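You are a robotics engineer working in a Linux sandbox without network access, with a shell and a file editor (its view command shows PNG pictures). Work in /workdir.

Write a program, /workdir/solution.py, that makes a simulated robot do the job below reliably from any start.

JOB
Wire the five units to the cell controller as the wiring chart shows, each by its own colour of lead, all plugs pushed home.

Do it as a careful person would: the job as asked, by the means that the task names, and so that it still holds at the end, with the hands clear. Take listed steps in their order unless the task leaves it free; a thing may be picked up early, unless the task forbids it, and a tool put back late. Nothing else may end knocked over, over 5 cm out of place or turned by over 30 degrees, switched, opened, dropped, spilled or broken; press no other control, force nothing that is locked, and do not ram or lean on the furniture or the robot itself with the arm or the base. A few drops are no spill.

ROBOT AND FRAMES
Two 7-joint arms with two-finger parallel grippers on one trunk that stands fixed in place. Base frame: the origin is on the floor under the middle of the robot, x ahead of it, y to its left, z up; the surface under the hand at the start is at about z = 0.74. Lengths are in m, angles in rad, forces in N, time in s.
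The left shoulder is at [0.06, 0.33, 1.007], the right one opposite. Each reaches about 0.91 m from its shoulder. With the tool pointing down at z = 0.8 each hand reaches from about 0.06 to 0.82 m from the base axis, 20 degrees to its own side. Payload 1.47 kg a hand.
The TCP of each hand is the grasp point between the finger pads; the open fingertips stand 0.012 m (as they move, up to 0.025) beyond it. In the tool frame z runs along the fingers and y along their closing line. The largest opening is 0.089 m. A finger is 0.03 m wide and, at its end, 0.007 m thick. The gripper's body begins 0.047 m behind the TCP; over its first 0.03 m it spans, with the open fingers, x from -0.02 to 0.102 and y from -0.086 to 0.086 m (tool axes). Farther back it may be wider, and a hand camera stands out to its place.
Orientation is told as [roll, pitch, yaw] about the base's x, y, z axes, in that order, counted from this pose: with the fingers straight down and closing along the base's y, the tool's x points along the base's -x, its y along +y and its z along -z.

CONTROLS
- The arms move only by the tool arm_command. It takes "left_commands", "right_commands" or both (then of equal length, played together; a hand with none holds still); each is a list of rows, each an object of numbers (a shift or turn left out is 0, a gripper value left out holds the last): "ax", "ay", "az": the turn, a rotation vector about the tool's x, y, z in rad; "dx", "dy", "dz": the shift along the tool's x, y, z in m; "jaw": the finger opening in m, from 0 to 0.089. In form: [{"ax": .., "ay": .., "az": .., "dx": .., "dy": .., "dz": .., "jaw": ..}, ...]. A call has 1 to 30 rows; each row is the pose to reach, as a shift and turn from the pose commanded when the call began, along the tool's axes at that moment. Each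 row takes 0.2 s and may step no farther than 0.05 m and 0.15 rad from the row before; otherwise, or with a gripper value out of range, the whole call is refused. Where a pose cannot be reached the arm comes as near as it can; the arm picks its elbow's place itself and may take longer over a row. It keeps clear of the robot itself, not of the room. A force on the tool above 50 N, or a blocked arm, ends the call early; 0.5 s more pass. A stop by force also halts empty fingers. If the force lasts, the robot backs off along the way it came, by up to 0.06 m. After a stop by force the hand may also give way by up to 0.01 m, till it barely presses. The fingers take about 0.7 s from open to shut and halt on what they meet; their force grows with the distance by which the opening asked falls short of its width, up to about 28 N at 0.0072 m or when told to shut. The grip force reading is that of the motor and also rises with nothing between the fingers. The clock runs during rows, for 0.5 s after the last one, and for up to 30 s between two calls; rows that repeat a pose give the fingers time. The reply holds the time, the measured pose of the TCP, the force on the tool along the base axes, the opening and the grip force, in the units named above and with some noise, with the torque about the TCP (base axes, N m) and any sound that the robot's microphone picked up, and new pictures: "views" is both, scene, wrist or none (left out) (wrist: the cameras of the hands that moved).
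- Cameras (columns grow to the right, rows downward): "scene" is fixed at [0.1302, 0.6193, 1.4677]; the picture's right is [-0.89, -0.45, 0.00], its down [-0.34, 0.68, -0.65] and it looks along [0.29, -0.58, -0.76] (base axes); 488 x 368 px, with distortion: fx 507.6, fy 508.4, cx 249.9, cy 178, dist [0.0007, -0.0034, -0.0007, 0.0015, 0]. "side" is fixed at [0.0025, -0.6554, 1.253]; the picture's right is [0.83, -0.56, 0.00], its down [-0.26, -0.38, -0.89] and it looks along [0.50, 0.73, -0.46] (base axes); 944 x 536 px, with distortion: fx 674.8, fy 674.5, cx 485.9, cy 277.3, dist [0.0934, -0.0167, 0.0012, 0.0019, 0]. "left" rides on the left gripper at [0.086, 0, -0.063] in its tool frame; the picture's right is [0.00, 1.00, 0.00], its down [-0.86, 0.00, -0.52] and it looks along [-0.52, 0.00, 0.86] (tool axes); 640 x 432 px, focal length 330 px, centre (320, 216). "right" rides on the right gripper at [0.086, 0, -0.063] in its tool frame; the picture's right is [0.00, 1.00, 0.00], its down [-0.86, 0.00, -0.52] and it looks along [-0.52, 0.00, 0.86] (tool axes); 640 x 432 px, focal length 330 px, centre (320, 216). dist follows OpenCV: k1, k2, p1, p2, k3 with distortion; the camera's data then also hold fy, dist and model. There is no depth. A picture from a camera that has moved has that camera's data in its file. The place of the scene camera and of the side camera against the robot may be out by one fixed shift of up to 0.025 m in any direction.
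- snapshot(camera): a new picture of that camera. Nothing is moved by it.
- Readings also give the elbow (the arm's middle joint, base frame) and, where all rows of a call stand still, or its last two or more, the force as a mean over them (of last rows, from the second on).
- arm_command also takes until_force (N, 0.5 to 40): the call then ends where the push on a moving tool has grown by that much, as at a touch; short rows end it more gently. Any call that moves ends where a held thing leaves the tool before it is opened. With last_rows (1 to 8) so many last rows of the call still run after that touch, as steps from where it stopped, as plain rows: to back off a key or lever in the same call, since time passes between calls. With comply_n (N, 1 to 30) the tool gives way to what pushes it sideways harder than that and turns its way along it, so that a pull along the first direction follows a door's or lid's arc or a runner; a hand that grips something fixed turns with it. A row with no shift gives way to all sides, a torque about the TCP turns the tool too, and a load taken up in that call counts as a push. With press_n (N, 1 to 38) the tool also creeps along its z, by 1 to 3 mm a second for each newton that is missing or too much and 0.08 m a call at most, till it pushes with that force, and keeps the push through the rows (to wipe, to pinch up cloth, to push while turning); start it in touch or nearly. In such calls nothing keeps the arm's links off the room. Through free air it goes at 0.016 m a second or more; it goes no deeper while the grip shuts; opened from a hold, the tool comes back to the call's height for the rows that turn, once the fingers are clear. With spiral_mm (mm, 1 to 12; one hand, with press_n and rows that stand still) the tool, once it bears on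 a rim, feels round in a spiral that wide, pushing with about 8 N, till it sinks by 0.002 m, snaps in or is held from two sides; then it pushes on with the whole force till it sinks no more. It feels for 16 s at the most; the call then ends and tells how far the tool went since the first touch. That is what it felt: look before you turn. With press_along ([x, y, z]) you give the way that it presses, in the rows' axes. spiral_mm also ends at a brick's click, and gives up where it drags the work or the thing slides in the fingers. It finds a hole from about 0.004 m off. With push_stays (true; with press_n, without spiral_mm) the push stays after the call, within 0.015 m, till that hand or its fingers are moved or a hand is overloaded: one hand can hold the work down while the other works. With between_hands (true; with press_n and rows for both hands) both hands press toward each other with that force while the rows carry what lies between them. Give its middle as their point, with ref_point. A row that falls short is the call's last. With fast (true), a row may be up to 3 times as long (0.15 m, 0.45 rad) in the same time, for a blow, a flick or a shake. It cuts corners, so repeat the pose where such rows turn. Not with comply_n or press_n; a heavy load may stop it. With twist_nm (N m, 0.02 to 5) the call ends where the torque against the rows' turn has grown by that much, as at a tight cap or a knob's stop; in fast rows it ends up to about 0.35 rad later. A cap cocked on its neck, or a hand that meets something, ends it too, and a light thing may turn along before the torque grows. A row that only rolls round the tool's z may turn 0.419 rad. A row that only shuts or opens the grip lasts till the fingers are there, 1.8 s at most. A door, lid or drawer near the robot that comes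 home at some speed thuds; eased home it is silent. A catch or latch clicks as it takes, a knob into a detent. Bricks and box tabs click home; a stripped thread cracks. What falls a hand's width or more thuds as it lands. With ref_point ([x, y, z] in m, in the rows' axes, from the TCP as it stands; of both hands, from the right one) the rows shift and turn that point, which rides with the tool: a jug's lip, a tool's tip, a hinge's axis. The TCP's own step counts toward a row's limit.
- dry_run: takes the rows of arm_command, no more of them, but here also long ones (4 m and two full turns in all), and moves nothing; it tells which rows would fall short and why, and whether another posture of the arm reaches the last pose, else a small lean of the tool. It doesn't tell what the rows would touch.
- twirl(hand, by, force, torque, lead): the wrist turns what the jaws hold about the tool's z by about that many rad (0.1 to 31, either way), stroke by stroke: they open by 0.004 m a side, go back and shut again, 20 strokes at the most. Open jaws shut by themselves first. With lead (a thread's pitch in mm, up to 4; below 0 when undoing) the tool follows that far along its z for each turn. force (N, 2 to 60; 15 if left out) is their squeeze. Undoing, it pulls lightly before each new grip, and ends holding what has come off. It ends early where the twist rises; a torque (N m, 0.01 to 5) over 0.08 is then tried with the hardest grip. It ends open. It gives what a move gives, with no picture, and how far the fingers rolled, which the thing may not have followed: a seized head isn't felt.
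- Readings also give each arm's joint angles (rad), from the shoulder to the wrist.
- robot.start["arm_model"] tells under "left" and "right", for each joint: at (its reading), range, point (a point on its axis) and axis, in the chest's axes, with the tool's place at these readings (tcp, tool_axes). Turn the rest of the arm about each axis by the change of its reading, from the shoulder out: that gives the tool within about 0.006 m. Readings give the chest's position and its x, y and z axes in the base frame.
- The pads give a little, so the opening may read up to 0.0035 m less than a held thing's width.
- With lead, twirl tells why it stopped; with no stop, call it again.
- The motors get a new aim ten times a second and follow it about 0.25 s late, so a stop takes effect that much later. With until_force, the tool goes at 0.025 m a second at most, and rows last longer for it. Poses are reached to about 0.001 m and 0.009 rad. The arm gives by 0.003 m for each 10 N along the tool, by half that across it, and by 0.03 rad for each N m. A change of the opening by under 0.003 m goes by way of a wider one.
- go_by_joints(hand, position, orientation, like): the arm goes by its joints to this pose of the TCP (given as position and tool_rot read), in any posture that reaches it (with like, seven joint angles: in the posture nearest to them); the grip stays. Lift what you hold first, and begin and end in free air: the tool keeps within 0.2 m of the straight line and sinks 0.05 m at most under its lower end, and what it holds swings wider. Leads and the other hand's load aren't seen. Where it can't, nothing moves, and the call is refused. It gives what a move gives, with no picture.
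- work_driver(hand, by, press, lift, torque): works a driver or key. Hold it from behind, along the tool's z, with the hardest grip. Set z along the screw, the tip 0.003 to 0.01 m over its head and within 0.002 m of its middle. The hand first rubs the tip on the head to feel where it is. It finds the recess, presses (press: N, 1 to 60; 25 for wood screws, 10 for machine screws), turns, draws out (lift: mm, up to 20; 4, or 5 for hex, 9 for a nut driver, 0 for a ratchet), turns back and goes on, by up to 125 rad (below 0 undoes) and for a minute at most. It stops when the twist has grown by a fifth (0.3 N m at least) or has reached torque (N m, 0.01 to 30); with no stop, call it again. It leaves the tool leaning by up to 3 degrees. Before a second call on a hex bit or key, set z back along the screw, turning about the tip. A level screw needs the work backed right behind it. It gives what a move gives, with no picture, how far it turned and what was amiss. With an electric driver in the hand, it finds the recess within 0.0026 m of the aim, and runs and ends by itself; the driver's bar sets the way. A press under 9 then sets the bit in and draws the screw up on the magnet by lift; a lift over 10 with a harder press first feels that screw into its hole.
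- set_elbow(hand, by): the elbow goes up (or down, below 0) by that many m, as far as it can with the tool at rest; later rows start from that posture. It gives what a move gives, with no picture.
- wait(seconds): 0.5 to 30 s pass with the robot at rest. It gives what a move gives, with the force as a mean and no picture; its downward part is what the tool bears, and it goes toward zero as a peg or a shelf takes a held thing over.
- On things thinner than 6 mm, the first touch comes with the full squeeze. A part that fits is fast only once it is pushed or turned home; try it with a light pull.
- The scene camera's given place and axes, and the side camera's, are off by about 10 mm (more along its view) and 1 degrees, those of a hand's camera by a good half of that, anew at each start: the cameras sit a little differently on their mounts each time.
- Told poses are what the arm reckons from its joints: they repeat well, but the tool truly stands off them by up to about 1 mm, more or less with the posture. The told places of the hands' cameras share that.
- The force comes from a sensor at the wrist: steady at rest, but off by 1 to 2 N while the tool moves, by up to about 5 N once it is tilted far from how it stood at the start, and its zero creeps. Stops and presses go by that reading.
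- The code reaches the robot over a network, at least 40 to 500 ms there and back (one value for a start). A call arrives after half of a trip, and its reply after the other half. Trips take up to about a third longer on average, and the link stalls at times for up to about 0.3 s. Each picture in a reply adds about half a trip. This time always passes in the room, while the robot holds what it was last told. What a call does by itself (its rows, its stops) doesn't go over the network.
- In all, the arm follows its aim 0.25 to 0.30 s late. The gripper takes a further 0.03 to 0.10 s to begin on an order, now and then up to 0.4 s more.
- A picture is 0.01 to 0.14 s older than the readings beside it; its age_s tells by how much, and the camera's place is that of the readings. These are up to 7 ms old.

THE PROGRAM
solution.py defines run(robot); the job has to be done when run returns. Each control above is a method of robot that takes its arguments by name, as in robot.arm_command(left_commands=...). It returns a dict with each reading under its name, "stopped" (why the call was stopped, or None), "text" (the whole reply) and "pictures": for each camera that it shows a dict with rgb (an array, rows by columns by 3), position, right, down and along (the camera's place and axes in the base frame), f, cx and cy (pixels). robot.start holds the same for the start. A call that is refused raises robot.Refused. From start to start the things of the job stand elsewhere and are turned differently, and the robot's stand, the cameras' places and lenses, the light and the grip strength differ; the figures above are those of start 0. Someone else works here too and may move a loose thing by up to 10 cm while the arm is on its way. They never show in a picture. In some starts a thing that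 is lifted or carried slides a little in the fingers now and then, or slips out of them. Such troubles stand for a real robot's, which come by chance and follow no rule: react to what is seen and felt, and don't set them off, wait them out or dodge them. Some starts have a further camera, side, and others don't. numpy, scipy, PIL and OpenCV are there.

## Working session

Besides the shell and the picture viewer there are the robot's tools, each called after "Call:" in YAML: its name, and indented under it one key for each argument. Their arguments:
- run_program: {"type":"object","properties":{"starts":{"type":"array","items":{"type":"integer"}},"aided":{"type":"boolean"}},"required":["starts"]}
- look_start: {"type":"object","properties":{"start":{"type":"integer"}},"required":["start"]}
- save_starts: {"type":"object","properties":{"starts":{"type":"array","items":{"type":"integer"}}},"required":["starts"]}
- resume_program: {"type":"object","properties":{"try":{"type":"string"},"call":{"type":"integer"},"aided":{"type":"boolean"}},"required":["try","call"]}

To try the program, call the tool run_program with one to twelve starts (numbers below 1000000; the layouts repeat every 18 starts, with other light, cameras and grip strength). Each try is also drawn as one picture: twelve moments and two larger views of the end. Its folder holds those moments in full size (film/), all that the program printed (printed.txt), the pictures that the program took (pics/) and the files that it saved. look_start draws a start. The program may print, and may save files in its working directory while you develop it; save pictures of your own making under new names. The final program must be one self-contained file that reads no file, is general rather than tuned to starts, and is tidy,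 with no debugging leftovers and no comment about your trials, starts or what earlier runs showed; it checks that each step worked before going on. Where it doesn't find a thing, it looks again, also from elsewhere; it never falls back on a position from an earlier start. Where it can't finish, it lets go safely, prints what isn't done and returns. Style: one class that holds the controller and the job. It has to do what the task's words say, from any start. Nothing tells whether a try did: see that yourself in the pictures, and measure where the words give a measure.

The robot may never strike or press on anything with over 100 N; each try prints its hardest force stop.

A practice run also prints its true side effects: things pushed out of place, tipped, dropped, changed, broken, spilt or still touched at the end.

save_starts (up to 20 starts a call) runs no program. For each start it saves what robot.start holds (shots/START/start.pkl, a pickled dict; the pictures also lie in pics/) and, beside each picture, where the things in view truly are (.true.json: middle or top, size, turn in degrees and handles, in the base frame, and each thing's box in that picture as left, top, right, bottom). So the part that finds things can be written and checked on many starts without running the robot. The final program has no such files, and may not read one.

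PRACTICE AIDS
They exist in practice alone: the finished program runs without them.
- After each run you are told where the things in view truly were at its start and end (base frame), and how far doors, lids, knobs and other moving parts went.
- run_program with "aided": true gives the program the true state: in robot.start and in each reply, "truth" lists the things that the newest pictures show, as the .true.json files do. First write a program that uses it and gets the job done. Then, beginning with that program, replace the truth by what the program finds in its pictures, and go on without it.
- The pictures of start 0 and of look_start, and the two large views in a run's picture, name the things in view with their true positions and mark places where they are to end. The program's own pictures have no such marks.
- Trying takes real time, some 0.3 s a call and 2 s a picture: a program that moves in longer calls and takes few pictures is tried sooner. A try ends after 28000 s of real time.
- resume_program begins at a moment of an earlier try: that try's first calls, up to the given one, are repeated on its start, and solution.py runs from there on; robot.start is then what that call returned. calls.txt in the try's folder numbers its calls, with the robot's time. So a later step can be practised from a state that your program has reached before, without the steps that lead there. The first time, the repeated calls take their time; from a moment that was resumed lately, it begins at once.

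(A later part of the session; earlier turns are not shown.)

```bash
cd /workdir && wc -l src/*.py && cat build.sh && cat src/0_head.py
```

```text
  181 src/0_head.py
  131 src/1_vision.py
  131 src/2_motion.py
   53 src/3_survey.py
  162 src/5_table.py
  220 src/6_hands.py
  147 src/7_job.py
   43 src/devbase.py
   20 src/exp1.py
   88 src/exp2.py
   51 src/exp3.py
   55 src/exp4.py
 1282 total
#!/bin/bash
# usage: build.sh [experiment]   (no argument: the final program)
cd /workdir/src
if [ -z "$1" ]; then cat [0-8]_*.py 9_run.py > ../solution.py; else cat [0-8]_*.py devbase.py "$1" > ../solution.py; fi
cat [0-8]_*.py > ../dev/core.py
python3 -m py_compile ../solution.py && wc -l ../solution.py
"""Wire five units to the cell controller as the wiring chart shows."""
import functools
import itertools
from types import SimpleNamespace as Record

import cv2
import numpy as np
from scipy import ndimage
from scipy.optimize import least_squares, linear_sum_assignment
from scipy.spatial import cKDTree
from scipy.spatial.transform import Rotation

# A hand's pose is [x, y, z, roll, pitch, yaw] of the point between its fingertips.
HANDS = {"left": 1, "right": -1}
TIP = 0.0245                    # fingertips beyond the TCP, with the jaws nearly shut
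WRIST = 0.2715                  # wrist behind the fingertips
SHOULDER = np.array([0.06, 0.33, 1.007])
REACH = (0.205, 0.715)          # wrist from shoulder
POSTURE = {"left": [0.66, -0.32, -0.28, 2.23, 0.01, 1.45, -2.74],
           "right": [0.98, -0.37, -0.55, 2.23, -0.08, 1.46, -2.65]}
OPEN, LENGTHWISE, CROSSWISE, SHUT = 0.089, 0.04, 0.022, 0.0

TABLE = 0.74
SOCKET_Z = TABLE + 0.04
CARRY_Z = TABLE + 0.085
CLEAR_Z = TABLE + 0.14
LEAD_SPAN = 0.43                # from plug to plug, stretched out
PLUG_HALF = np.array([0.015, 0.0075, 0.0075])
UP = np.array([0.0, 0.0, 1.0])

# Each colour of lead as chroma() gives it against the table.
TONES = {"red": (0.56, 0.32), "yellow": (0.06, 0.60), "green": (-0.50, 0.03), "blue": (-0.27, -0.54),
         "white": (-0.062, -0.112)}
CELL = 0.002                    # the map of the table
LEVELS = (0.003, 0.009, 0.015, 0.021, 0.027, 0.033, 0.039)

# Poses from which the left hand's camera looks; all but the first count from the middle of the boxes' front.
OVERVIEWS = [(0.40, 0.14, 1.03, 0, -0.6, 0), (0.32, 0.22, 0.97, 0, -0.2, 0)]
CLOSE_UPS = [(-0.10, 0.15, 0.90, 0, -0.25, 0.6), (-0.10, 0.19, 0.90, 0, -0.25, -0.4),
             (-0.09, 0.13, 0.87, 0, -0.4, 0), (-0.09, 0.24, 0.87, 0, -0.4, 0)]
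LOOKOUTS = [(-0.07, 0.14, 0.95, 0, 0.45, 0.1), (-0.14, 0.32, 0.97, 0, 0.25, 0.25), (-0.23, 0.16, 0.93, 0, -0.1, 0)]

# Blocks round a socket: their front from the socket's, their half width and their top over the table.
CONTROLLER = [(0, 0.031, 0.092)]
UNIT = [(0, 0.031, 0.07), (0.004, 0.026, 0.087), (0.013, 0.02, 0.115)]
SEATED_PLUG = [(-0.042, 0.008, 0.048)]

# The gripper's half width, at heights over its fingertips, with the jaws around a plug.
GRIPPER = np.array([(0.0195, 0.0), (0.026, 0.02), (0.0375, 0.055), (0.058, 0.064), (0.063, 0.068), (0.063, 0.11)])


class Stuck(Exception):
    """The job cannot be carried on."""


def turn(roll, pitch, yaw):
    return Rotation.from_euler("xyz", [roll, pitch, yaw]).as_matrix()


def tool_axes(pose):
    return turn(*pose[3:]) * [-1, 1, -1]


def other(hand):
    return "left" if hand == "right" else "right"


def outward(hand, heading):
    """A heading as the yaw that this hand comes to by turning outward."""
    return HANDS[hand] * ((HANDS[hand] * heading + 1.2) % (2 * np.pi) - 1.2)


def backed(pose, distance):
    """A pose drawn back along the fingers."""
    return shifted(pose, *(-distance * tool_axes(pose)[:, 2]))


def shifted(pose, x=0.0, y=0.0, z=0.0):
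    return pose + [x, y, z, 0, 0, 0]


@functools.lru_cache(None)
def gripper_skin(jaw):
    """Points on the gripper and its camera, in tool axes from between the fingertips."""
    heights = np.arange(0, 0.11, 0.004)
    widths = np.interp(heights, GRIPPER[:, 1], GRIPPER[:, 0]) + (jaw - CROSSWISE) / 2
    sides = [(x * (0.015 if h < 0.055 else 0.02), y * w, -h)
             for w, h in zip(widths, heights) for x in (-1, 0, 1) for y in (-1, 1)]
    camera = [(x, y, -0.0715) for x in (0.06, 0.08, 0.102) for y in (-0.03, 0, 0.03)]
    return np.array(sides + camera)


def clearance(points, spots):
    """How far spots of the table are from the nearest of some points."""
    return cKDTree(np.r_[points[:, :2], [[9.0, 9.0]]]).query(spots[..., :2])[0]


def lack(room, wanted):
    return np.maximum(wanted - room, 0)


def project(view, points):
    """Pixel coordinates of points given in the base frame."""
    seen = (points - view.at) @ view.axes
    return view.f * seen[..., :2] / np.maximum(seen[..., 2:], 1e-3) + view.centre


def cast(view, pixels, axis, value):
    """Where the rays through pixels meet the plane on which that coordinate has that value."""
    flat = (np.asarray(pixels, float) - view.centre) / view.f
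    rays = np.concatenate([flat, np.ones_like(flat[..., :1])], -1) @ view.axes.T
    return view.at + rays * ((value - view.at[axis]) / rays[..., axis, None])


def sample(image, pixels):
    pixels = pixels.astype(np.float32)
    return cv2.remap(image, pixels[..., 0], pixels[..., 1], cv2.INTER_LINEAR,
                     borderMode=cv2.BORDER_REPLICATE)


def in_frame(view, pixels):
    height, width = view.rgb.shape[:2]
    return ((pixels >= 0) & (pixels <= [width - 1, height - 1])).all(-1)


def face_grid(half_width, half_height, step):
    """Offsets that cover a patch of a box's front, as the robot reads it."""
    across, down = round(half_width / step), round(half_height / step)
    z, y = np.mgrid[down:-down - 1:-1, across:-across - 1:-1] * step
    return np.dstack([0 * y, y, z])


@functools.lru_cache(None)
def socket_stencil(flat, blur_across, blur_down):
    """A socket's hole and printed outline at 0.5 mm a pixel; the blurs are in 0.1 mm."""
    down, across = np.abs(np.mgrid[-118:119, -128:129]) * 0.1
    hole = (across < 6.7) & (down < 4.7) if flat else np.hypot(across, down) < 3.25
    outline = np.abs(np.maximum(across - 10.3, down - 9.1)) < 0.3
    drawn = 1 - np.maximum(hole, 0.8 * outline).astype(np.float32)
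    return cv2.GaussianBlur(drawn, (0, 0), blur_across, sigmaY=blur_down)[3::5, 3::5].copy()


def match_socket(view, near, scale=1.0):
    """The best match of a socket on the upright plane through a point."""
    step = 0.0005
    best = Record(score=0.0)
    pixels = project(view, near + scale * face_grid(0.0165, 0.0155, step))
    if not in_frame(view, pixels[[0, 0, -1, -1], [0, -1, 0, -1]]).all():
        return best
    patch = sample(view.grey, pixels)
    middle = np.array(patch.shape) // 2
    spans = [np.linalg.norm(pixels[tuple(middle + d)] - pixels[tuple(middle)]) for d in ([0, 1], [1, 0])]
    blurs = [int(np.clip(round(3.5 / span), 1, 30)) for span in spans]
    for flat in (False, True):
        scores = cv2.matchTemplate(patch, socket_stencil(flat, *blurs), cv2.TM_CCOEFF_NORMED)
        _, score, _, (i, j) = cv2.minMaxLoc(scores)
        if 0 < min(i, j) and max(i, j) < len(scores) - 1 and score > best.score:
            offset = [k - len(scores) // 2 + (a - c) / (2 * (a - 2 * b + c) - 1e-9)
                      for k, (a, b, c) in ((i, scores[j, i - 1:i + 2]), (j, scores[j - 1:j + 2, i]))]
            best = Record(score=score, flat=flat, view=view,
                          pixel=project(view, near - scale * step * np.r_[0, offset]))
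    return best


def find_sockets(view):
    """All sockets that a view shows."""
    bright = np.log(view.grey + 8)
    found = []
    for size in (1.3, 2.6, 5.0):
        spot = cv2.GaussianBlur(bright, (0, 0), 2 * size) - cv2.GaussianBlur(bright, (0, 0), size)
        peaks = np.argwhere((spot == cv2.dilate(spot, np.ones((7, 7)))) & (spot > 0.06))
        for point in cast(view, peaks[:, ::-1], 2, SOCKET_Z):
            if view.at[0] + 0.05 < point[0] < 0.8 and abs(point[1]) < 0.8 and match_socket(view, point).score > 0.55:
                found += [match_socket(view, point, scale) for scale in (0.88, 0.94, 1.0, 1.06, 1.13)]
    kept = []
    for socket in sorted(found, key=lambda socket: -socket.score):
        if socket.score > 0.8 and all(np.linalg.norm(socket.pixel - known.pixel) > 10 for known in kept):
            kept.append(socket)
    return kept
```

```bash
cd /workdir && cat src/1_vision.py src/2_motion.py
```

```text
def chroma(rgb, reference):
    """The hue and depth of colours against a reference, as points in a plane, and their brightness."""
    shares = rgb / reference
    brightness = shares.mean(-1)
    plane = np.array([[0.707, 0.408], [-0.707, 0.408], [0, -0.816]], np.float32)
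    return shares @ plane / (brightness[..., None] + 0.05), brightness


def grown(mask, radius):
    disc = cv2.getStructuringElement(cv2.MORPH_ELLIPSE, (2 * radius + 1,) * 2)
    return cv2.dilate(mask.astype(np.uint8), disc) > 0


def count_pieces(mask):
    return (cv2.connectedComponentsWithStats(mask.astype(np.uint8))[2][1:, cv2.CC_STAT_AREA] > 7).sum()


def ring(x, radius):
    angles = np.arange(8) * np.pi / 4
    return np.c_[np.full(8, x), radius * np.cos(angles), radius * np.sin(angles)]


@functools.lru_cache(None)
def plug_solids(flat):
    """Corner points of a plug's body and sleeve, and of the room that its pin and cable take up."""
    corners = np.array([(x, y, z) for x in (-1, 1) for y in (-1, 1) for z in (-1, 1)])
    body = np.vstack([corners * (PLUG_HALF - 0.0012 * (1 - axis)) for axis in np.eye(3)])
    sleeve = np.vstack([ring(-0.015, 0.0045), ring(-0.0255, 0.003)])
    pin = corners * ([0.0075, 0.007, 0.005] if flat else [0.006, 0.004, 0.004]) + [0.0215, 0, 0]
    cable = np.vstack([ring(-0.024, 0.0045), ring(-0.045, 0.016)])
    return body, sleeve, pin, cable


def outside(view, solid, pixels):
    """How many pixels these pixels lie outside the outline of a convex solid."""
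    outline = project(view, solid)
    outline = outline[cv2.convexHull(outline.astype(np.float32), returnPoints=False)[:, 0]]
    edges = np.roll(outline, -1, 0) - outline
    normals = edges[:, ::-1] * [1, -1] / (np.linalg.norm(edges, axis=1, keepdims=True) + 1e-9)
    return (pixels @ normals.T - (outline * normals).sum(1)).max(1)


def placed_solids(flat, pose):
    """A plug's solids at [x, y, z, roll, pitch, heading]."""
    axes = turn(*pose[3:])
    return [pose[:3] + solid @ axes.T for solid in plug_solids(flat)]


def plug_patch(view, colour, flat, pose):
    """The pixels of a view that tell about a plug near that pose, and how much of its colour they hold."""
    body, sleeve, pin, cable = placed_solids(flat, pose)
    distance = (pose[:3] - view.at) @ view.axes[:, 2]
    if distance < 0.06 or not in_frame(view, project(view, pose[:3])):
        return None
    margin = 0.004 * view.f / distance + 1
    outline = project(view, np.vstack([body, sleeve]))
    low, high = (outline.min(0) - margin).astype(int), (outline.max(0) + margin).astype(int) + 1
    pixels = np.mgrid[low[0]:high[0], low[1]:high[1]].reshape(2, -1).T
    pixels = pixels[in_frame(view, pixels)]
    from_body = outside(view, body, pixels)
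    near = np.minimum(from_body, outside(view, sleeve, pixels)) < margin
    unsure = outside(view, cable, pixels) < 0
    if colour == "white":
        unsure |= outside(view, pin, pixels) < 1
    known = view.known[colour][pixels[:, 1], pixels[:, 0]]
    if known[from_body < 0].mean() < 0.3:
        return None
    pixels = pixels[near & known & ~(unsure & (from_body > -1))]
    return Record(view=view, pixels=pixels, cover=view.cover[colour][pixels[:, 1], pixels[:, 0]],
                  shown=known[from_body < 0].mean())


def fit_plug(views, colour, flat, guess, spread):
    """Fit a plug's outline to views. The spread tells how far each number of its pose may be off."""
    spread = np.array(spread, float)
    free = spread > 0
    steps = np.zeros(free.sum())

    def pose_at(steps):
        pose = np.array(guess, float)
        pose[free] += steps * spread[free]
        return pose

    def drawn(patch, solids):
        distance = np.minimum(*[outside(patch.view, solid, patch.pixels) for solid in solids[:2]])
        return np.clip(0.5 - distance / 2.5, 0, 1)

    def misfit(steps):
        solids = placed_solids(flat, pose_at(steps))
        return np.concatenate([drawn(patch, solids) - patch.cover for patch in patches] + [steps])

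    for _ in range(3):
        patches = list(filter(None, [plug_patch(view, colour, flat, pose_at(steps)) for view in views]))
        if not patches:
            return None
        for _ in range(4):
            errors = misfit(steps)
            slopes = np.array([(misfit(steps + nudge) - errors) / 0.02 for nudge in 0.02 * np.eye(len(steps))])
            steps = steps - np.linalg.solve(slopes @ slopes.T, slopes @ errors)
    pose = pose_at(steps)
    pairs = np.hstack([[drawn(patch, placed_solids(flat, pose)), patch.cover] for patch in patches])
    return Record(colour=colour, flat=flat, at=pose[:3], pitch=pose[4], heading=pose[5], pose=pose,
                  match=pairs.min(0).sum() / (pairs.max(0).sum() + 1e-9), views=len(patches),
                  shown=max(patch.shown for patch in patches))


def tail_shown(views, plug):
    """How clearly the views show a cable leaving the back of a plug."""
    angles = np.linspace(-0.6, 0.6, 25)
    arcs = [[(-0.02 - r * np.cos(a), r * np.sin(a), -0.002) for a in angles] for r in (0.012, 0.018, 0.024)]
    points = plug.at + np.array(arcs) @ turn(*plug.pose[3:]).T
    marks = []
    for view in views:
        pixels = project(view, points)
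        if in_frame(view, pixels).all():
            marks.append(sample(view.cover[plug.colour], pixels).max(1).mean())
    return np.mean(marks) if marks else 0.0


@functools.lru_cache(None)
def plug_filters():
    """Filters that take the mean over a plug's body on the map of the table, with their headings."""
    x, y = np.mgrid[-10:11, -10:11] * CELL
    filters = []
    for heading in np.arange(12) * np.pi / 12:
        along, across = x * np.cos(heading) + y * np.sin(heading), y * np.cos(heading) - x * np.sin(heading)
        inside = np.clip((0.0148 - np.abs(along)) / CELL, 0, 1) * np.clip((0.0073 - np.abs(across)) / CELL, 0, 1)
        filters.append((heading, (inside / inside.sum()).astype(np.float32)))
    return filters


class Wiring:
    """The controller of both arms, and the job."""

    def __init__(self, robot):
        self.robot = robot
        self.state = robot.start
        self.aim = {hand: np.zeros(6) for hand in HANDS}
        self.aim = {hand: self.pose(hand) for hand in HANDS}
        self.mount = {hand: np.zeros(6) for hand in HANDS}
        self.held = {}
        self.sockets = []
        self.leads = []
        self.crossings = set()
        self.misses = []
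        self.in_work = None
        self.edge, self.ends = -np.inf, (-np.inf, np.inf)

    # ---------------------------------------------------------------- moving

    def pose(self, hand):
        """The measured pose of a hand."""
        pose = np.r_[self.state[hand + "_position"], self.state[hand + "_tool_rot"]]
        pose[:3] += TIP * tool_axes(pose)[:, 2]
        pose[5] += 2 * np.pi * round((self.aim[hand][5] - pose[5]) / (2 * np.pi))
        return pose

    def rows(self, hand, path, jaw=None):
        """Poses as rows, which count from the pose that is commanded now."""
        start = tool_axes(self.aim[hand])
        rows = []
        for pose in path:
            axes = tool_axes(pose)
            shift = start.T @ (pose[:3] - self.aim[hand][:3] - TIP * (axes - start)[:, 2])
            values = np.r_[shift, Rotation.from_matrix(start.T @ axes).as_rotvec()]
            rows.append(dict(zip(("dx", "dy", "dz", "ax", "ay", "az"), values.tolist())))
            if jaw is not None:
                rows[-1]["jaw"] = jaw
        return rows

    def move(self, goals, jaw=None, touch=None, step=0.04, rest=0):
        """Move hands straight to their goals, stopping at a touch of that force. True if they arrive."""
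        ways = {hand: np.asarray(goal, float) - self.aim[hand] for hand, goal in goals.items()}
        count = int(max(max(np.linalg.norm(way[:3]) / step, np.abs(way[3:]).sum() / 0.14)
                        for way in ways.values())) + 1
        shares = np.minimum(np.arange(1, count + rest + 1) / count, 1)[:, None]
        paths = {hand: self.aim[hand] + shares * way for hand, way in ways.items()}
        options = {"until_force": touch} if touch else {}
        for first in range(0, len(shares), 21):
            parts = {hand: path[first:first + 21] for hand, path in paths.items()}
            rows = {hand + "_commands": self.rows(hand, part, jaw) for hand, part in parts.items()}
            self.state = self.robot.arm_command(**rows, **options)
            arrived = not self.state["stopped"]
            for hand, part in parts.items():
                miss = self.pose(hand) - part[-1]
                off = max(np.linalg.norm(miss[:3]) / 0.003, np.abs(miss[3:]).max() / 0.02)
                self.aim[hand] = self.pose(hand) if self.state["stopped"] or off > 1 else part[-1]
                arrived &= off < 3
            if not arrived:
                return False
        return True

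    def settle(self, hand, goal, **options):
        """Move a hand in free air, then take out what its pose is still off by."""
        arrived = self.move({hand: goal}, rest=1, **options)
        miss = self.pose(hand) - goal
        if arrived and (np.abs(miss[:3]).max() > 0.0007 or np.abs(miss[3:]).max() > 0.01):
            self.aim[hand] = self.pose(hand)
            arrived = self.move({hand: goal}, rest=1)
        return arrived

    def feel(self, goals, force, step=0.02):
        """Move gently, going on after a stop for as long as that gains ground. True on arrival."""
        for _ in range(5):
            before = np.array([self.pose(hand) for hand in goals])
            if self.move(goals, touch=force, step=step):
                return True
            gained = np.abs([self.pose(hand) for hand in goals] - before)[:, :3].max()
            if gained < 0.003 or not all(map(self.holds, self.held)):
                break
        return False

    def holds(self, hand):
        return self.state[hand + "_gripper_width"] > 0.011

    def grip(self, hand, jaw):
        """Set a hand's jaws, and tell their opening."""
        self.move({hand: self.aim[hand]}, jaw=jaw, rest=1)
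        return self.state[hand + "_gripper_width"]

    def unwind(self, hand):
        """Bring a raised hand to its home, in the posture from which it can turn outward."""
        home = np.array([0.36, 0.22 * HANDS[hand], 1.02, 0, 0, 0])
        try:
            self.state = self.robot.go_by_joints(hand=hand, position=home[:3].tolist(),
                                                 orientation=[0.0, 0.0, 0.0], like=POSTURE[hand])
        except self.robot.Refused:
            return
        self.aim[hand] = home
        self.aim[hand] = self.pose(hand)

    # --------------------------------------------------------------- cameras

    def view(self, hand):
        """A new picture from a hand's camera."""
        picture = self.robot.snapshot(camera=hand)["pictures"][hand]
        rgb = np.ascontiguousarray(picture["rgb"])
        view = Record(hand=hand, rgb=rgb, grey=cv2.cvtColor(rgb, cv2.COLOR_RGB2GRAY).astype(np.float32),
                      f=picture["f"], centre=np.array([picture["cx"], picture["cy"]]) - 0.5,
                      told_at=np.array(picture["position"]), pose=self.pose(hand),
                      told_axes=np.array([picture[name] for name in ("right", "down", "along")]).T)
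        return self.mounted(view, self.mount[hand])

    @staticmethod
    def mounted(view, mount):
        """Place a view by how its camera sits on its mount."""
        view.at = view.told_at + view.told_axes @ mount[:3]
        view.axes = view.told_axes @ Rotation.from_rotvec(mount[3:]).as_matrix()
        return view

    def views_from(self, stations, origin=(0.0, 0.0), hands=tuple(HANDS)):
        """Pictures from poses given for the left hand, counted from an origin; the right mirrors them."""
        views = []
        for station in stations:
            goals = {hand: shifted(np.array(station) * [1, HANDS[hand], 1, HANDS[hand], 1, HANDS[hand]], *origin)
                     for hand in hands}
            if not self.move(goals, jaw=OPEN, rest=1):
                for hand, goal in goals.items():
                    self.move({hand: goal}, rest=1)
            views += [self.view(hand) for hand in hands]
        return views
```

```bash
cd /workdir && cat src/3_survey.py src/5_table.py
```

```text
    # ---------------------------------------------------------------- survey

    def survey(self):
        """Find the sockets, and with their help how the cameras sit on their mounts."""
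        views = self.views_from(OVERVIEWS)
        sightings = [socket for view in views for socket in find_sockets(view)]
        for offset in (0.0, 0.03, -0.03):
            seen = np.array([cast(socket.view, socket.pixel, 2, SOCKET_Z) for socket in sightings])
            if len(seen) < 3:
                near = self.views_from(OVERVIEWS, (offset - 0.04, offset))
            else:
                near = self.views_from(CLOSE_UPS, (np.median(seen[:, 0]), np.mean([min(seen[:, 1]), max(seen[:, 1])]) + offset))
            views += near
            sightings += [socket for view in near for socket in find_sockets(view)]
            for hands in (["left"], ["right"], HANDS):
                self.adjust(views, [socket for socket in sightings if socket.view.hand in hands])
            if len(self.sockets) == 2 * len(TONES):
                places = np.array([socket.at for socket in self.sockets])
                self.face, self.middle = np.median(places[:, 0]), places[[0, -1], 1].mean()
                for socket in self.sockets:
                    socket.is_port = (np.abs(places[:, 1] - socket.at[1]) < 0.06).sum() > 1
                return views
        raise Stuck(f"{len(self.sockets)} sockets were found")

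    def adjust(self, views, sightings):
        """Fit the sockets' places and the cameras' mounts to all sightings together."""
        groups = []
        for socket in sightings:
            socket.at = cast(socket.view, socket.pixel, 2, SOCKET_Z)
            gaps = [np.linalg.norm((socket.at - np.mean([seen.at for seen in group], 0)) * [0.4, 1, 1])
                    for group in groups]
            if gaps and min(gaps) < 0.022:
                groups[np.argmin(gaps)].append(socket)
            else:
                groups.append([socket])
        groups = sorted((group for group in groups if len(group) > 1), key=lambda group: -group[0].at[1])
        hands = sorted({socket.view.hand for socket in sightings})

        def misfit(values):
            mounts, places = values[:6 * len(hands)].reshape(-1, 6), values[6 * len(hands):].reshape(-1, 3)
            self.mount.update(zip(hands, mounts))
            for view in views:
                self.mounted(view, self.mount[view.hand])
            self.sockets = [Record(at=place, flat=np.mean([socket.flat for socket in group]) > 0.5, filled=False)
                            for group, place in zip(groups, places)]
            errors = [project(socket.view, place) - socket.pixel
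                      for group, place in zip(groups, places) for socket in group]
            return np.r_[np.ravel(errors), np.ravel(mounts * [60, 60, 60, 30, 30, 30]), (places[:, 2] - SOCKET_Z) * 300]

        if groups:
            guess = np.r_[np.ravel([self.mount[hand] for hand in hands]), np.ravel([group[0].at for group in groups])]
            misfit(least_squares(misfit, guess, loss="soft_l1", f_scale=0.5).x)

    # ---------------------------------------------------- the leads on the table

    def painted(self, view):
        """Mark in a view how much of each colour its pixels hold, and where that can be told."""
        image = cv2.GaussianBlur(view.rgb.astype(np.float32), (0, 0), 0.7)
        pixels = np.dstack(np.meshgrid(np.arange(image.shape[1]), np.arange(image.shape[0])))
        ground, front = cast(view, pixels, 2, TABLE), cast(view, pixels, 0, self.face)
        ahead = ground[..., 0] - self.face
        strip = (ahead < -0.005) & (ahead > -0.25) & (np.abs(ground[..., 1] - self.middle) < 0.58)
        grey = (ahead > -0.002) & (np.abs(front[..., 1] - self.middle) < 0.36) | ~self.on_table(ground, 0.002)
        lit = strip & (view.grey > 0.5 * np.percentile(view.grey, 80))
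        tone, brightness = chroma(image, np.median(image[lit] if lit.any() else image.reshape(-1, 3), 0))
        plain = (lit & (np.linalg.norm(tone, axis=2) < 0.07)).astype(np.float32)[..., None]
        weighted = cv2.blur(cv2.blur(np.dstack([tone * plain, plain]), (61, 61)), (61, 61))
        tone -= weighted[..., :2] / (weighted[..., 2:] + 0.02)
        depth = np.linalg.norm(tone, axis=2)
        fingers = grown(~grown((brightness > 0.42) | (depth > 0.3), 2), 4)
        view.cover, view.fingers = {}, fingers
        for colour, full in TONES.items():
            share = tone @ np.array(full, np.float32) / np.dot(full, full)
            pure = share * np.linalg.norm(full) > (0.75 if colour == "white" else 0.9) * depth
            view.cover[colour] = np.clip((share - 0.15) / 0.7, 0, 1) * pure * ~fingers
        view.cover["blue"] *= depth > 0.22
        view.cover["white"] *= ~grey & ~grown(depth > 0.28, 2)
        view.bare = (depth < 0.06) & ~fingers
        view.known = {}
        for colour in TONES:
            others = np.any([view.cover[name] > 0.5 for name in TONES if name != colour], 0)
            hidden = fingers | (grown(others, 1) & (view.cover[colour] < 0.5))
            view.known[colour] = ~(hidden | grey if colour == "white" else hidden)
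        return view

    def on_table(self, points, margin):
        """Whether points lie over the table, that far from its edges."""
        x, y = points[..., 0], points[..., 1]
        return (x > self.edge + margin) & (y > self.ends[0] + margin) & (y < self.ends[1] - margin)

    def find_edges(self, views):
        """How far the bare table reaches toward the robot and to both sides."""
        points = self.grid(0)
        bare = np.zeros(points.shape[:2], bool)
        for view in views:
            pixels = project(view, points)
            bare |= in_frame(view, pixels) & (sample(view.bare.astype(np.uint8), pixels) > 0)
        self.edge = points[bare.mean(1) > 0.3, 0, 0].min()
        across = points[0, bare.mean(0) > 0.25, 1]
        self.ends = across.min(), across.max()

    def grid(self, height):
        """The points of the map of the table, at a height over it."""
        x, y = np.mgrid[-0.32:0:CELL, -0.68:0.68:CELL]
        return np.dstack([self.face + x, self.middle + y, np.full_like(x, TABLE + height)])

    def slice_at(self, views, height):
        """For each colour, how surely all views show it at each point of the map at that height."""
        points = self.grid(height)
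        covers = {colour: [] for colour in TONES}
        for view in views:
            pixels = project(view, points)
            framed = in_frame(view, pixels)
            for colour in TONES:
                cover = sample(np.where(view.known[colour], view.cover[colour], np.nan).astype(np.float32), pixels)
                covers[colour].append(np.where(framed, cover, np.nan))
        result = {}
        for colour, stack in covers.items():
            count = np.isfinite(stack).sum(0)
            mean = np.nansum(stack, 0) / np.maximum(count, 1)
            least = np.nan_to_num(stack, nan=1.0).min(0)
            result[colour] = Record(mean=mean.astype(np.float32), least=least * (count > (height > LEVELS[0])))
        return result

    def find_plugs(self, views, slices, colour, flat):
        """The plugs of a colour that lie loose on the table or on other leads."""
        hints = []
        for height in LEVELS[1:-1:2]:
            scores = np.array([cv2.filter2D(slices[height][colour].mean, -1, kernel, borderType=cv2.BORDER_CONSTANT)
                               for _, kernel in plug_filters()])
            best = scores.max(0)
            for i, j in np.argwhere((best == ndimage.maximum_filter(best, 13)) & (best > 0.62)):
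                hints.append((best[i, j] - 4 * height, self.grid(height)[i, j],
                              plug_filters()[scores[:, i, j].argmax()][0]))
        plugs, tried = [], []
        for _, at, heading in sorted(hints, key=lambda hint: -hint[0]):
            if len(tried) > 6 or any(np.linalg.norm((at - known)[:2]) < 0.02 for known in tried):
                continue
            tried.append(at)
            fits = [fit_plug(views, colour, flat, np.r_[at, 0, 0, way], [0.01, 0.01, 0.004, 0, 0.06, 0.3])
                    for way in (heading, heading - np.pi)]
            plug = max(filter(None, fits), key=lambda fit: fit.match + 0.4 * tail_shown(views, fit), default=None)
            if plug and plug.match > 0.65 and plug.at[2] > TABLE + 0.003:
                level = fit_plug(views, colour, flat, np.r_[plug.at[:2], TABLE + PLUG_HALF[2], 0, 0, plug.heading],
                                 [0.005, 0.005, 0, 0, 0, 0.2])
                lies_level = level and level.match > plug.match - (0.08 if colour == "white" else 0.04)
                plugs.append(level if lies_level else plug)
        return sorted(plugs, key=lambda plug: -plug.match)

    def look(self, offset=0.0):
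        """Find out how all leads lie, and whether the plugs that were put in are still there."""
        views = self.views_from(LOOKOUTS, (self.face, self.middle + offset))
        if np.isinf(self.edge):
            self.find_edges([self.painted(view) for view in views])
        views = [self.painted(view) for view in views]
        slices = {height: self.slice_at(views, height) for height in LEVELS}
        for lead in self.leads:
            shown = np.max([slices[height][lead.colour].least for height in LEVELS], 0) > 0.4
            pieces, count = ndimage.label(grown(shown, 2))
            sizes = np.bincount(pieces[shown], minlength=count + 1)
            lead.trace = self.grid(0.005)[shown & (sizes[pieces] >= 25)]
            for socket in lead.sockets.values():
                socket.filled = socket.filled and all(match_socket(view, socket.at).score < 0.8 for view in views)
            seats = [socket.at - [PLUG_HALF[0], 0, 0] for socket in lead.sockets.values() if socket.filled]
            plugs = self.find_plugs(views, slices, lead.colour, lead.flat) if len(seats) < 2 else []
            places = list(seats)
            lead.loose = []
            for plug in plugs:
                if len(places) < 2 and all(np.linalg.norm(plug.at - place) > 0.015 for place in places):
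                    places.append(plug.at)
                    lead.loose.append(plug)
            lead.loose.sort(key=lambda plug: -plug.at[1])
            lead.anchored = bool(seats)
        self.drop_pins()
        self.find_crossings(views)
        return views

    def drop_pins(self):
        """Take the other leads' metal pins, which look white, out of the white lead's trace."""
        pins = [plug.at + 0.021 * turn(*plug.pose[3:])[:, 0]
                for lead in self.leads if lead.colour != "white" for plug in lead.loose]
        for lead in self.leads:
            if lead.colour == "white":
                lead.trace = lead.trace[clearance(np.reshape(pins, (-1, 3)), lead.trace) > 0.013]

    def find_crossings(self, views):
        """Note which loose lead lies across which: the lower one shows a break where they meet."""
        self.crossings = set()
        for pair in itertools.combinations([lead for lead in self.leads if not lead.anchored], 2):
            meeting = pair[0].trace[clearance(pair[1].trace, pair[0].trace) < 0.005]
            breaks = []
            for view in views if len(meeting) else []:
                pixels = project(view, meeting)
                if in_frame(view, pixels).all():
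                    window = np.zeros(view.grey.shape, bool)
                    window[tuple(pixels.astype(int).T[::-1])] = True
                    window = grown(window, 12)
                    if not view.fingers[window].any():
                        breaks.append([0.5 if lead.colour == "white" else
                                       count_pieces(window & (view.cover[lead.colour] > 0.3)) > count_pieces(window)
                                       for lead in pair])
            first, second = np.mean(breaks or [[0, 0]], 0)
            if abs(first - second) > 0.2:
                upper, lower = pair if first < second else pair[::-1]
                self.crossings.add((upper.colour, lower.colour))

    def obstacles(self, lead):
        """Points of the other leads: cables that hang from sockets, loose plugs, and cables that lie flat."""
        others = [each for each in self.leads if each is not lead]
        groups = {"hanging": [each.trace for each in others if each.anchored],
                  "plugs": [solid for each in others for plug in each.loose
                            for solid in placed_solids(plug.flat, plug.pose)[:3]],
                  "lying": [each.trace for each in others if not each.anchored]}
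        return Record(**{name: np.vstack([np.empty((0, 3))] + group) for name, group in groups.items()})
```

```bash
cd /workdir && cat src/6_hands.py
```

```text
    # -------------------------------------------------------------- grasping

    def box_gap(self, pose, jaw):
        """How far the gripper keeps from the boxes, from what stands on them and from the plugs in them."""
        points = pose[:3] + gripper_skin(jaw) @ tool_axes(pose).T
        gaps = []
        for socket in self.sockets:
            x, y, z = (points - socket.at * [1, 1, 0] - TABLE * UP).T
            blocks = (CONTROLLER if socket.is_port else UNIT) + SEATED_PLUG * int(socket.filled)
            gaps += [np.max([front - x, np.abs(y) - half, z - top], 0).min() for front, half, top in blocks]
        return min(gaps)

    @staticmethod
    def wrist_gap(hand, tips, angles):
        """How far the wrist lies inside the arm's reach, with the fingertips at these places."""
        wrist = tips + WRIST * turn(*angles)[:, 2]
        distance = np.linalg.norm(wrist - SHOULDER * [1, HANDS[hand], 1], axis=-1)
        return np.minimum(distance - REACH[0], REACH[1] - distance)

    def rated(self, hand, lead, grasps):
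        """Those grasps that can be made, each with the trouble that it may give added to its cost."""
        obstacles = self.obstacles(lead)
        possible = []
        for grasp in grasps:
            grasp.pose[:3] -= tool_axes(grasp.pose) @ grasp.offset
            gap, reach = self.box_gap(grasp.pose, grasp.jaw), self.wrist_gap(hand, grasp.pose[:3], grasp.pose[3:])

            def beneath(points):
                local = (points - grasp.pose[:3]) @ turn(0, 0, grasp.pose[5])
                return (np.abs(local[:, :2]) < [0.017, grasp.jaw / 2 + 0.009]).all(1).sum() > 2

            grasp.cost += 60 * lack(gap, 0.003) + 8 * lack(reach, 0.01)
            grasp.cost += 0.6 * beneath(obstacles.hanging) + 0.45 * beneath(obstacles.plugs)
            grasp.cost += abs(grasp.pose[3]) * beneath(obstacles.lying)
            grasp.cost += 0.15 * max(0, abs(HANDS[hand] * grasp.pose[5] - 1.3) - 1.5)
            grasp.cost += 0.35 * sum(jaw == grasp.jaw and np.linalg.norm(grasp.plug.at - place) < 0.015
                                     for place, jaw in self.misses)
            if gap > -0.004 and reach > 0:
                possible.append(grasp)
        return sorted(possible, key=lambda grasp: grasp.cost)

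    def side_grasps(self, hand, lead, plug):
        """The ways to take a plug by its sides, as it is held to be put in; the best comes first."""
        grasps = []
        for roll in np.radians([0, 5, -5, 9, -9, 13, -13, 16, -16, 19, -19, 22, -22]):
            floor = max(0.0052, 0.018 * abs(np.sin(roll))) + 0.015 * abs(np.sin(plug.pitch))
            depth = min(0.004, (plug.at[2] - TABLE - floor) / np.cos(roll))
            grasps.append(Record(plug=plug, pose=np.r_[plug.at, roll, plug.pitch, outward(hand, plug.heading)],
                                 offset=np.array([-0.004, 0, -depth]), jaw=CROSSWISE, width=0.0152, lean=0.0,
                                 cost=abs(roll) * (1 + plug.flat) + max(0, abs(plug.pitch) - 0.15)))
        return self.rated(hand, lead, grasps)

    def end_grasps(self, hand, lead, plug):
        """The ways to pinch a plug's body lengthwise, above its pin and sleeve; that fits close to the boxes."""
        yaw = HANDS[hand] * ((HANDS[hand] * plug.heading + np.pi / 2 + 0.6) % np.pi - 0.6)
        roll = -plug.pitch * np.sin(plug.heading - yaw)
        return self.rated(hand, lead, [
            Record(plug=plug, pose=np.r_[plug.at, roll, lean, yaw], jaw=LENGTHWISE, width=0.03, lean=lean,
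                   offset=np.array([-aside, 0, 0.0064 if plug.flat else 0.0046]),
                   cost=0.1 + 0.4 * plug.flat + 5 * aside + 0.05 * lean)
            for lean, aside in [(0.35, 0), (-0.35, 0), (-0.35, 0.003), (-0.35, 0.006), (-0.35, 0.009), (-0.35, 0.012)]])

    def park(self, hand):
        """Take an empty hand out of the other's way."""
        self.move({hand: np.r_[self.face - 0.1, self.middle + 0.5 * HANDS[hand], 0.95, 0, 0, 0.8 * HANDS[hand]]})

    def pick_up(self, lead, grasps):
        """Look at plugs from close by and grip them. True if all are held; else the hands are empty and raised."""
        if len(grasps) == 1:
            self.park(other(*grasps))
        hovers = {hand: backed(grasp.pose, 0.085) for hand, grasp in grasps.items()}
        above = {hand: np.r_[hover[:2], CLEAR_Z, hover[3:]] for hand, hover in hovers.items()}
        if self.move(above, jaw=max(grasp.jaw for grasp in grasps.values())) and self.move(hovers, rest=1):
            failed = [hand for hand, grasp in grasps.items() if not self.second_look(hand, grasp)]
        else:
            failed = list(grasps)
        for hand in sorted(grasps, key=lambda hand: -grasps[hand].cost):
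            if not failed and not self.take(hand, grasps[hand]):
                failed.append(hand)
        self.misses += [(grasps[hand].plug.at, grasps[hand].jaw) for hand in failed]
        for hand, grasp in grasps.items() if failed else ():
            self.let_go(hand, grasp.jaw)
        return not failed

    def second_look(self, hand, grasp):
        """Set a grasp right by a picture from above it. False if the plug is no longer there."""
        old = grasp.plug
        plug = fit_plug([self.painted(self.view(hand))], old.colour, old.flat, old.pose, [0.005, 0.005, 0, 0, 0, 0.2])
        if not (plug and plug.match > 0.65 and np.linalg.norm(plug.at - old.at) < 0.008):
            return False
        pose = np.r_[plug.at, grasp.pose[3:5], grasp.pose[5] + plug.heading - old.heading]
        grasp.pose = shifted(pose, *(-tool_axes(pose) @ grasp.offset))
        return True

    def take(self, hand, grasp):
        """Go down round a plug and grip it. True if it is held."""
        over = shifted(backed(grasp.pose, 0.004), z=0.01)
        if self.move({hand: shifted(over, z=0.024)}) and self.settle(hand, over, touch=6):
            self.feel({hand: shifted(grasp.pose, z=-0.002 * abs(np.sin(grasp.pose[3])))}, 3.5, step=0.004)
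            short = self.pose(hand)[2] - grasp.pose[2]
            if short < 0.003 and abs(self.grip(hand, SHUT) - grasp.width) < 0.0027:
                grasp.offset = grasp.offset + [0, 0, short - 0.0005]
                self.held[hand] = grasp
                return True
        return False

    def let_go(self, hand, jaw=CROSSWISE):
        """Open a hand a little and raise it clear of the leads and boxes."""
        self.held.pop(hand, None)
        self.grip(hand, jaw)
        if self.aim[hand][2] < CARRY_Z:
            self.move({hand: backed(self.aim[hand], CARRY_Z - self.aim[hand][2])})
        if self.aim[hand][2] < CLEAR_Z:
            self.move({hand: shifted(self.aim[hand], -0.01, 0, CLEAR_Z - self.aim[hand][2])})

    def bringing(self, hand, point, angles=(0, 0, 0)):
        """The pose in which a hand has the middle of its plug at a point."""
        pose = np.r_[point, angles]
        return shifted(pose, *(-tool_axes(pose) @ self.held[hand].offset))

    def set_down(self, hand):
        """Lower the held plug onto the table and let go of it."""
        grasp = self.held[hand]
        if self.holds(hand):
            pose = self.aim[hand]
            drop = (pose[:3] + tool_axes(pose) @ grasp.offset)[2] - TABLE - PLUG_HALF[2]
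            self.feel({hand: shifted(pose, z=-max(0, drop - 0.012))}, 4)
            self.feel({hand: shifted(pose, z=0.0005 - drop)}, 2.5, step=0.004)
        self.let_go(hand, grasp.jaw)

    # ------------------------------------------------- where to lay a plug down

    def tangle(self, hand, lead, spots, hanging):
        """How much hanging cables would hinder a hand that takes its plug from these spots to its socket."""
        hanging = hanging[::3]
        x, y = (hanging[:, :2] - spots[:, None]).transpose(2, 0, 1)
        passed = (np.abs(x) < 0.015) & (y * HANDS[hand] < 0)
        detour = (passed * HANDS[hand] * (hanging[:, 1] - lead.sockets[hand].at[1])).max(1, initial=0)
        return 14 * lack(clearance(hanging, spots), 0.035) + 12 * lack(0.06, detour)

    def awkwardness(self, hand, lead, spots):
        """How hard it would be for a hand to take its plug from these spots of the table and put it in."""
        obstacles = self.obstacles(lead)
        x, y = spots.T
        from_boxes = np.hypot(self.face - x, lack(0.33, np.abs(y - self.middle)))
        from_edges = np.min([x - self.edge, y - self.ends[0], self.ends[1] - y], 0)
        from_cables = clearance(obstacles.lying, spots)
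        reach = self.wrist_gap(hand, np.c_[spots, np.full(len(spots), TABLE)], (0, 0, 0))
        return (self.tangle(hand, lead, spots, obstacles.hanging) + 25 * lack(clearance(obstacles.plugs, spots), 0.03)
                + 10 * lack(from_cables, 0.011) + 2 * lack(from_cables, 0.022) + 12 * lack(from_boxes, 0.062)
                + 25 * lack(from_edges, 0.03) + 12 * lack(reach, 0.02))

    def rate_spots(self, lead, role, here, far):
        """Spots for the plug that a role's hand is to put in, the headings there and what each would cost.

        The plug is carried straight from here, and draws a loose far end along.
        """
        spots = np.mgrid[-0.25:-0.064:0.005, -0.62:0.62:0.01].reshape(2, -1).T + [self.face, self.middle]
        path = np.linspace(here, spots, 9)[1:]
        ends = np.tile(far, (len(spots), 1))
        if lead.sockets[other(role)].filled:
            span = np.linalg.norm(spots - far, axis=1)
            cost = 10 * lack(span, 0.2) + 30 * lack(0.3, span)
        else:
            for place in path:
                span = np.linalg.norm(place - ends, axis=1) + 1e-9
                ends = ends + (place - ends) * (lack(LEAD_SPAN, span) / span)[:, None]
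            along = (here - far) / np.linalg.norm(here - far)
            cost = 5 * lack(span, LEAD_SPAN - 0.015) + np.abs((ends - far) @ [[0.4 * along[0], -12 * along[1]],
                                                                             [0.4 * along[1], 12 * along[0]]]).sum(1)
            cost += np.mean([self.awkwardness(other(role), lead, ends + jitter)
                             for jitter in ([0.005, 0.01], [-0.005, -0.01])], 0)
        headings = np.arctan2(*(spots - ends).T[::-1])
        cost += 2 * self.awkwardness(role, lead, spots) + np.linalg.norm((spots - here) * [1.5, 0.4], axis=1)
        cost += 20 * lack(clearance(self.obstacles(lead).hanging, path).min(0), 0.025)
        cost += 0.5 * lack(0.4, np.abs(outward(role, headings) - HANDS[role] * np.pi / 2))
        return Record(at=np.c_[spots, np.full(len(spots), TABLE + PLUG_HALF[2])], headings=headings, cost=cost)

    def best_spot(self, hand, grasp, spots):
        """The best of the spots for a plug that is held in this way."""
        turns = (spots.headings - grasp.plug.heading + np.pi) % (2 * np.pi) - np.pi
        yaws = HANDS[hand] * np.clip(HANDS[hand] * (grasp.pose[5] + turns), -0.5, 3.3)
        cost = spots.cost + 30 * lack(self.wrist_gap(hand, spots.at, (0, grasp.lean, grasp.pose[5])), 0.015)
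        best = cost.argmin()
        return Record(at=spots.at[best], angles=(0, grasp.lean, yaws[best]), cost=cost[best])

    # ------------------------------------------------------------- inserting

    def press(self, hand, force, **options):
        """Push toward the boxes with a force, the hand otherwise at rest. True if something snaps."""
        along = tool_axes(self.aim[hand])[0].tolist()
        rows = {hand + "_commands": self.rows(hand, [self.aim[hand]] * 8)}
        self.state = self.robot.arm_command(**rows, press_n=force, press_along=along, **options)
        self.aim[hand] = self.pose(hand)
        return "snap" in str(self.state.get("heard"))

    def is_fast(self, hand):
        """Whether the held plug stays in its socket under a light pull."""
        before = self.pose(hand)[0]
        self.move({hand: shifted(self.aim[hand], -0.007)}, touch=3.5, step=0.002)
        return bool(self.state["stopped"]) and self.holds(hand) and before - self.pose(hand)[0] < 0.003

    def insert(self, hand, socket):
        """Push the held plug home in a socket and let go of it. True if it is home."""
        home = self.bringing(hand, socket.at - [PLUG_HALF[0], 0, 0])
        ready = shifted(home, -0.024)
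        for width in (5, 8):
            if not (self.feel({hand: ready}, 6) and self.settle(hand, ready) and self.holds(hand)):
                break
            self.move({hand: home}, touch=5, step=0.008)
            snapped = self.press(hand, 17, spiral_mm=width)
            deep = self.pose(hand)[0] > home[0] - 0.003
            if (snapped or deep) and self.is_fast(hand):
                socket.filled = True
                self.let_go(hand)
                return True
            self.move({hand: np.r_[ready[0], self.aim[hand][1:]]}, step=0.01)
        self.feel({hand: np.r_[self.face - 0.07, self.aim[hand][1], CARRY_Z, 0, 0, 0]}, 6)
        return False
```

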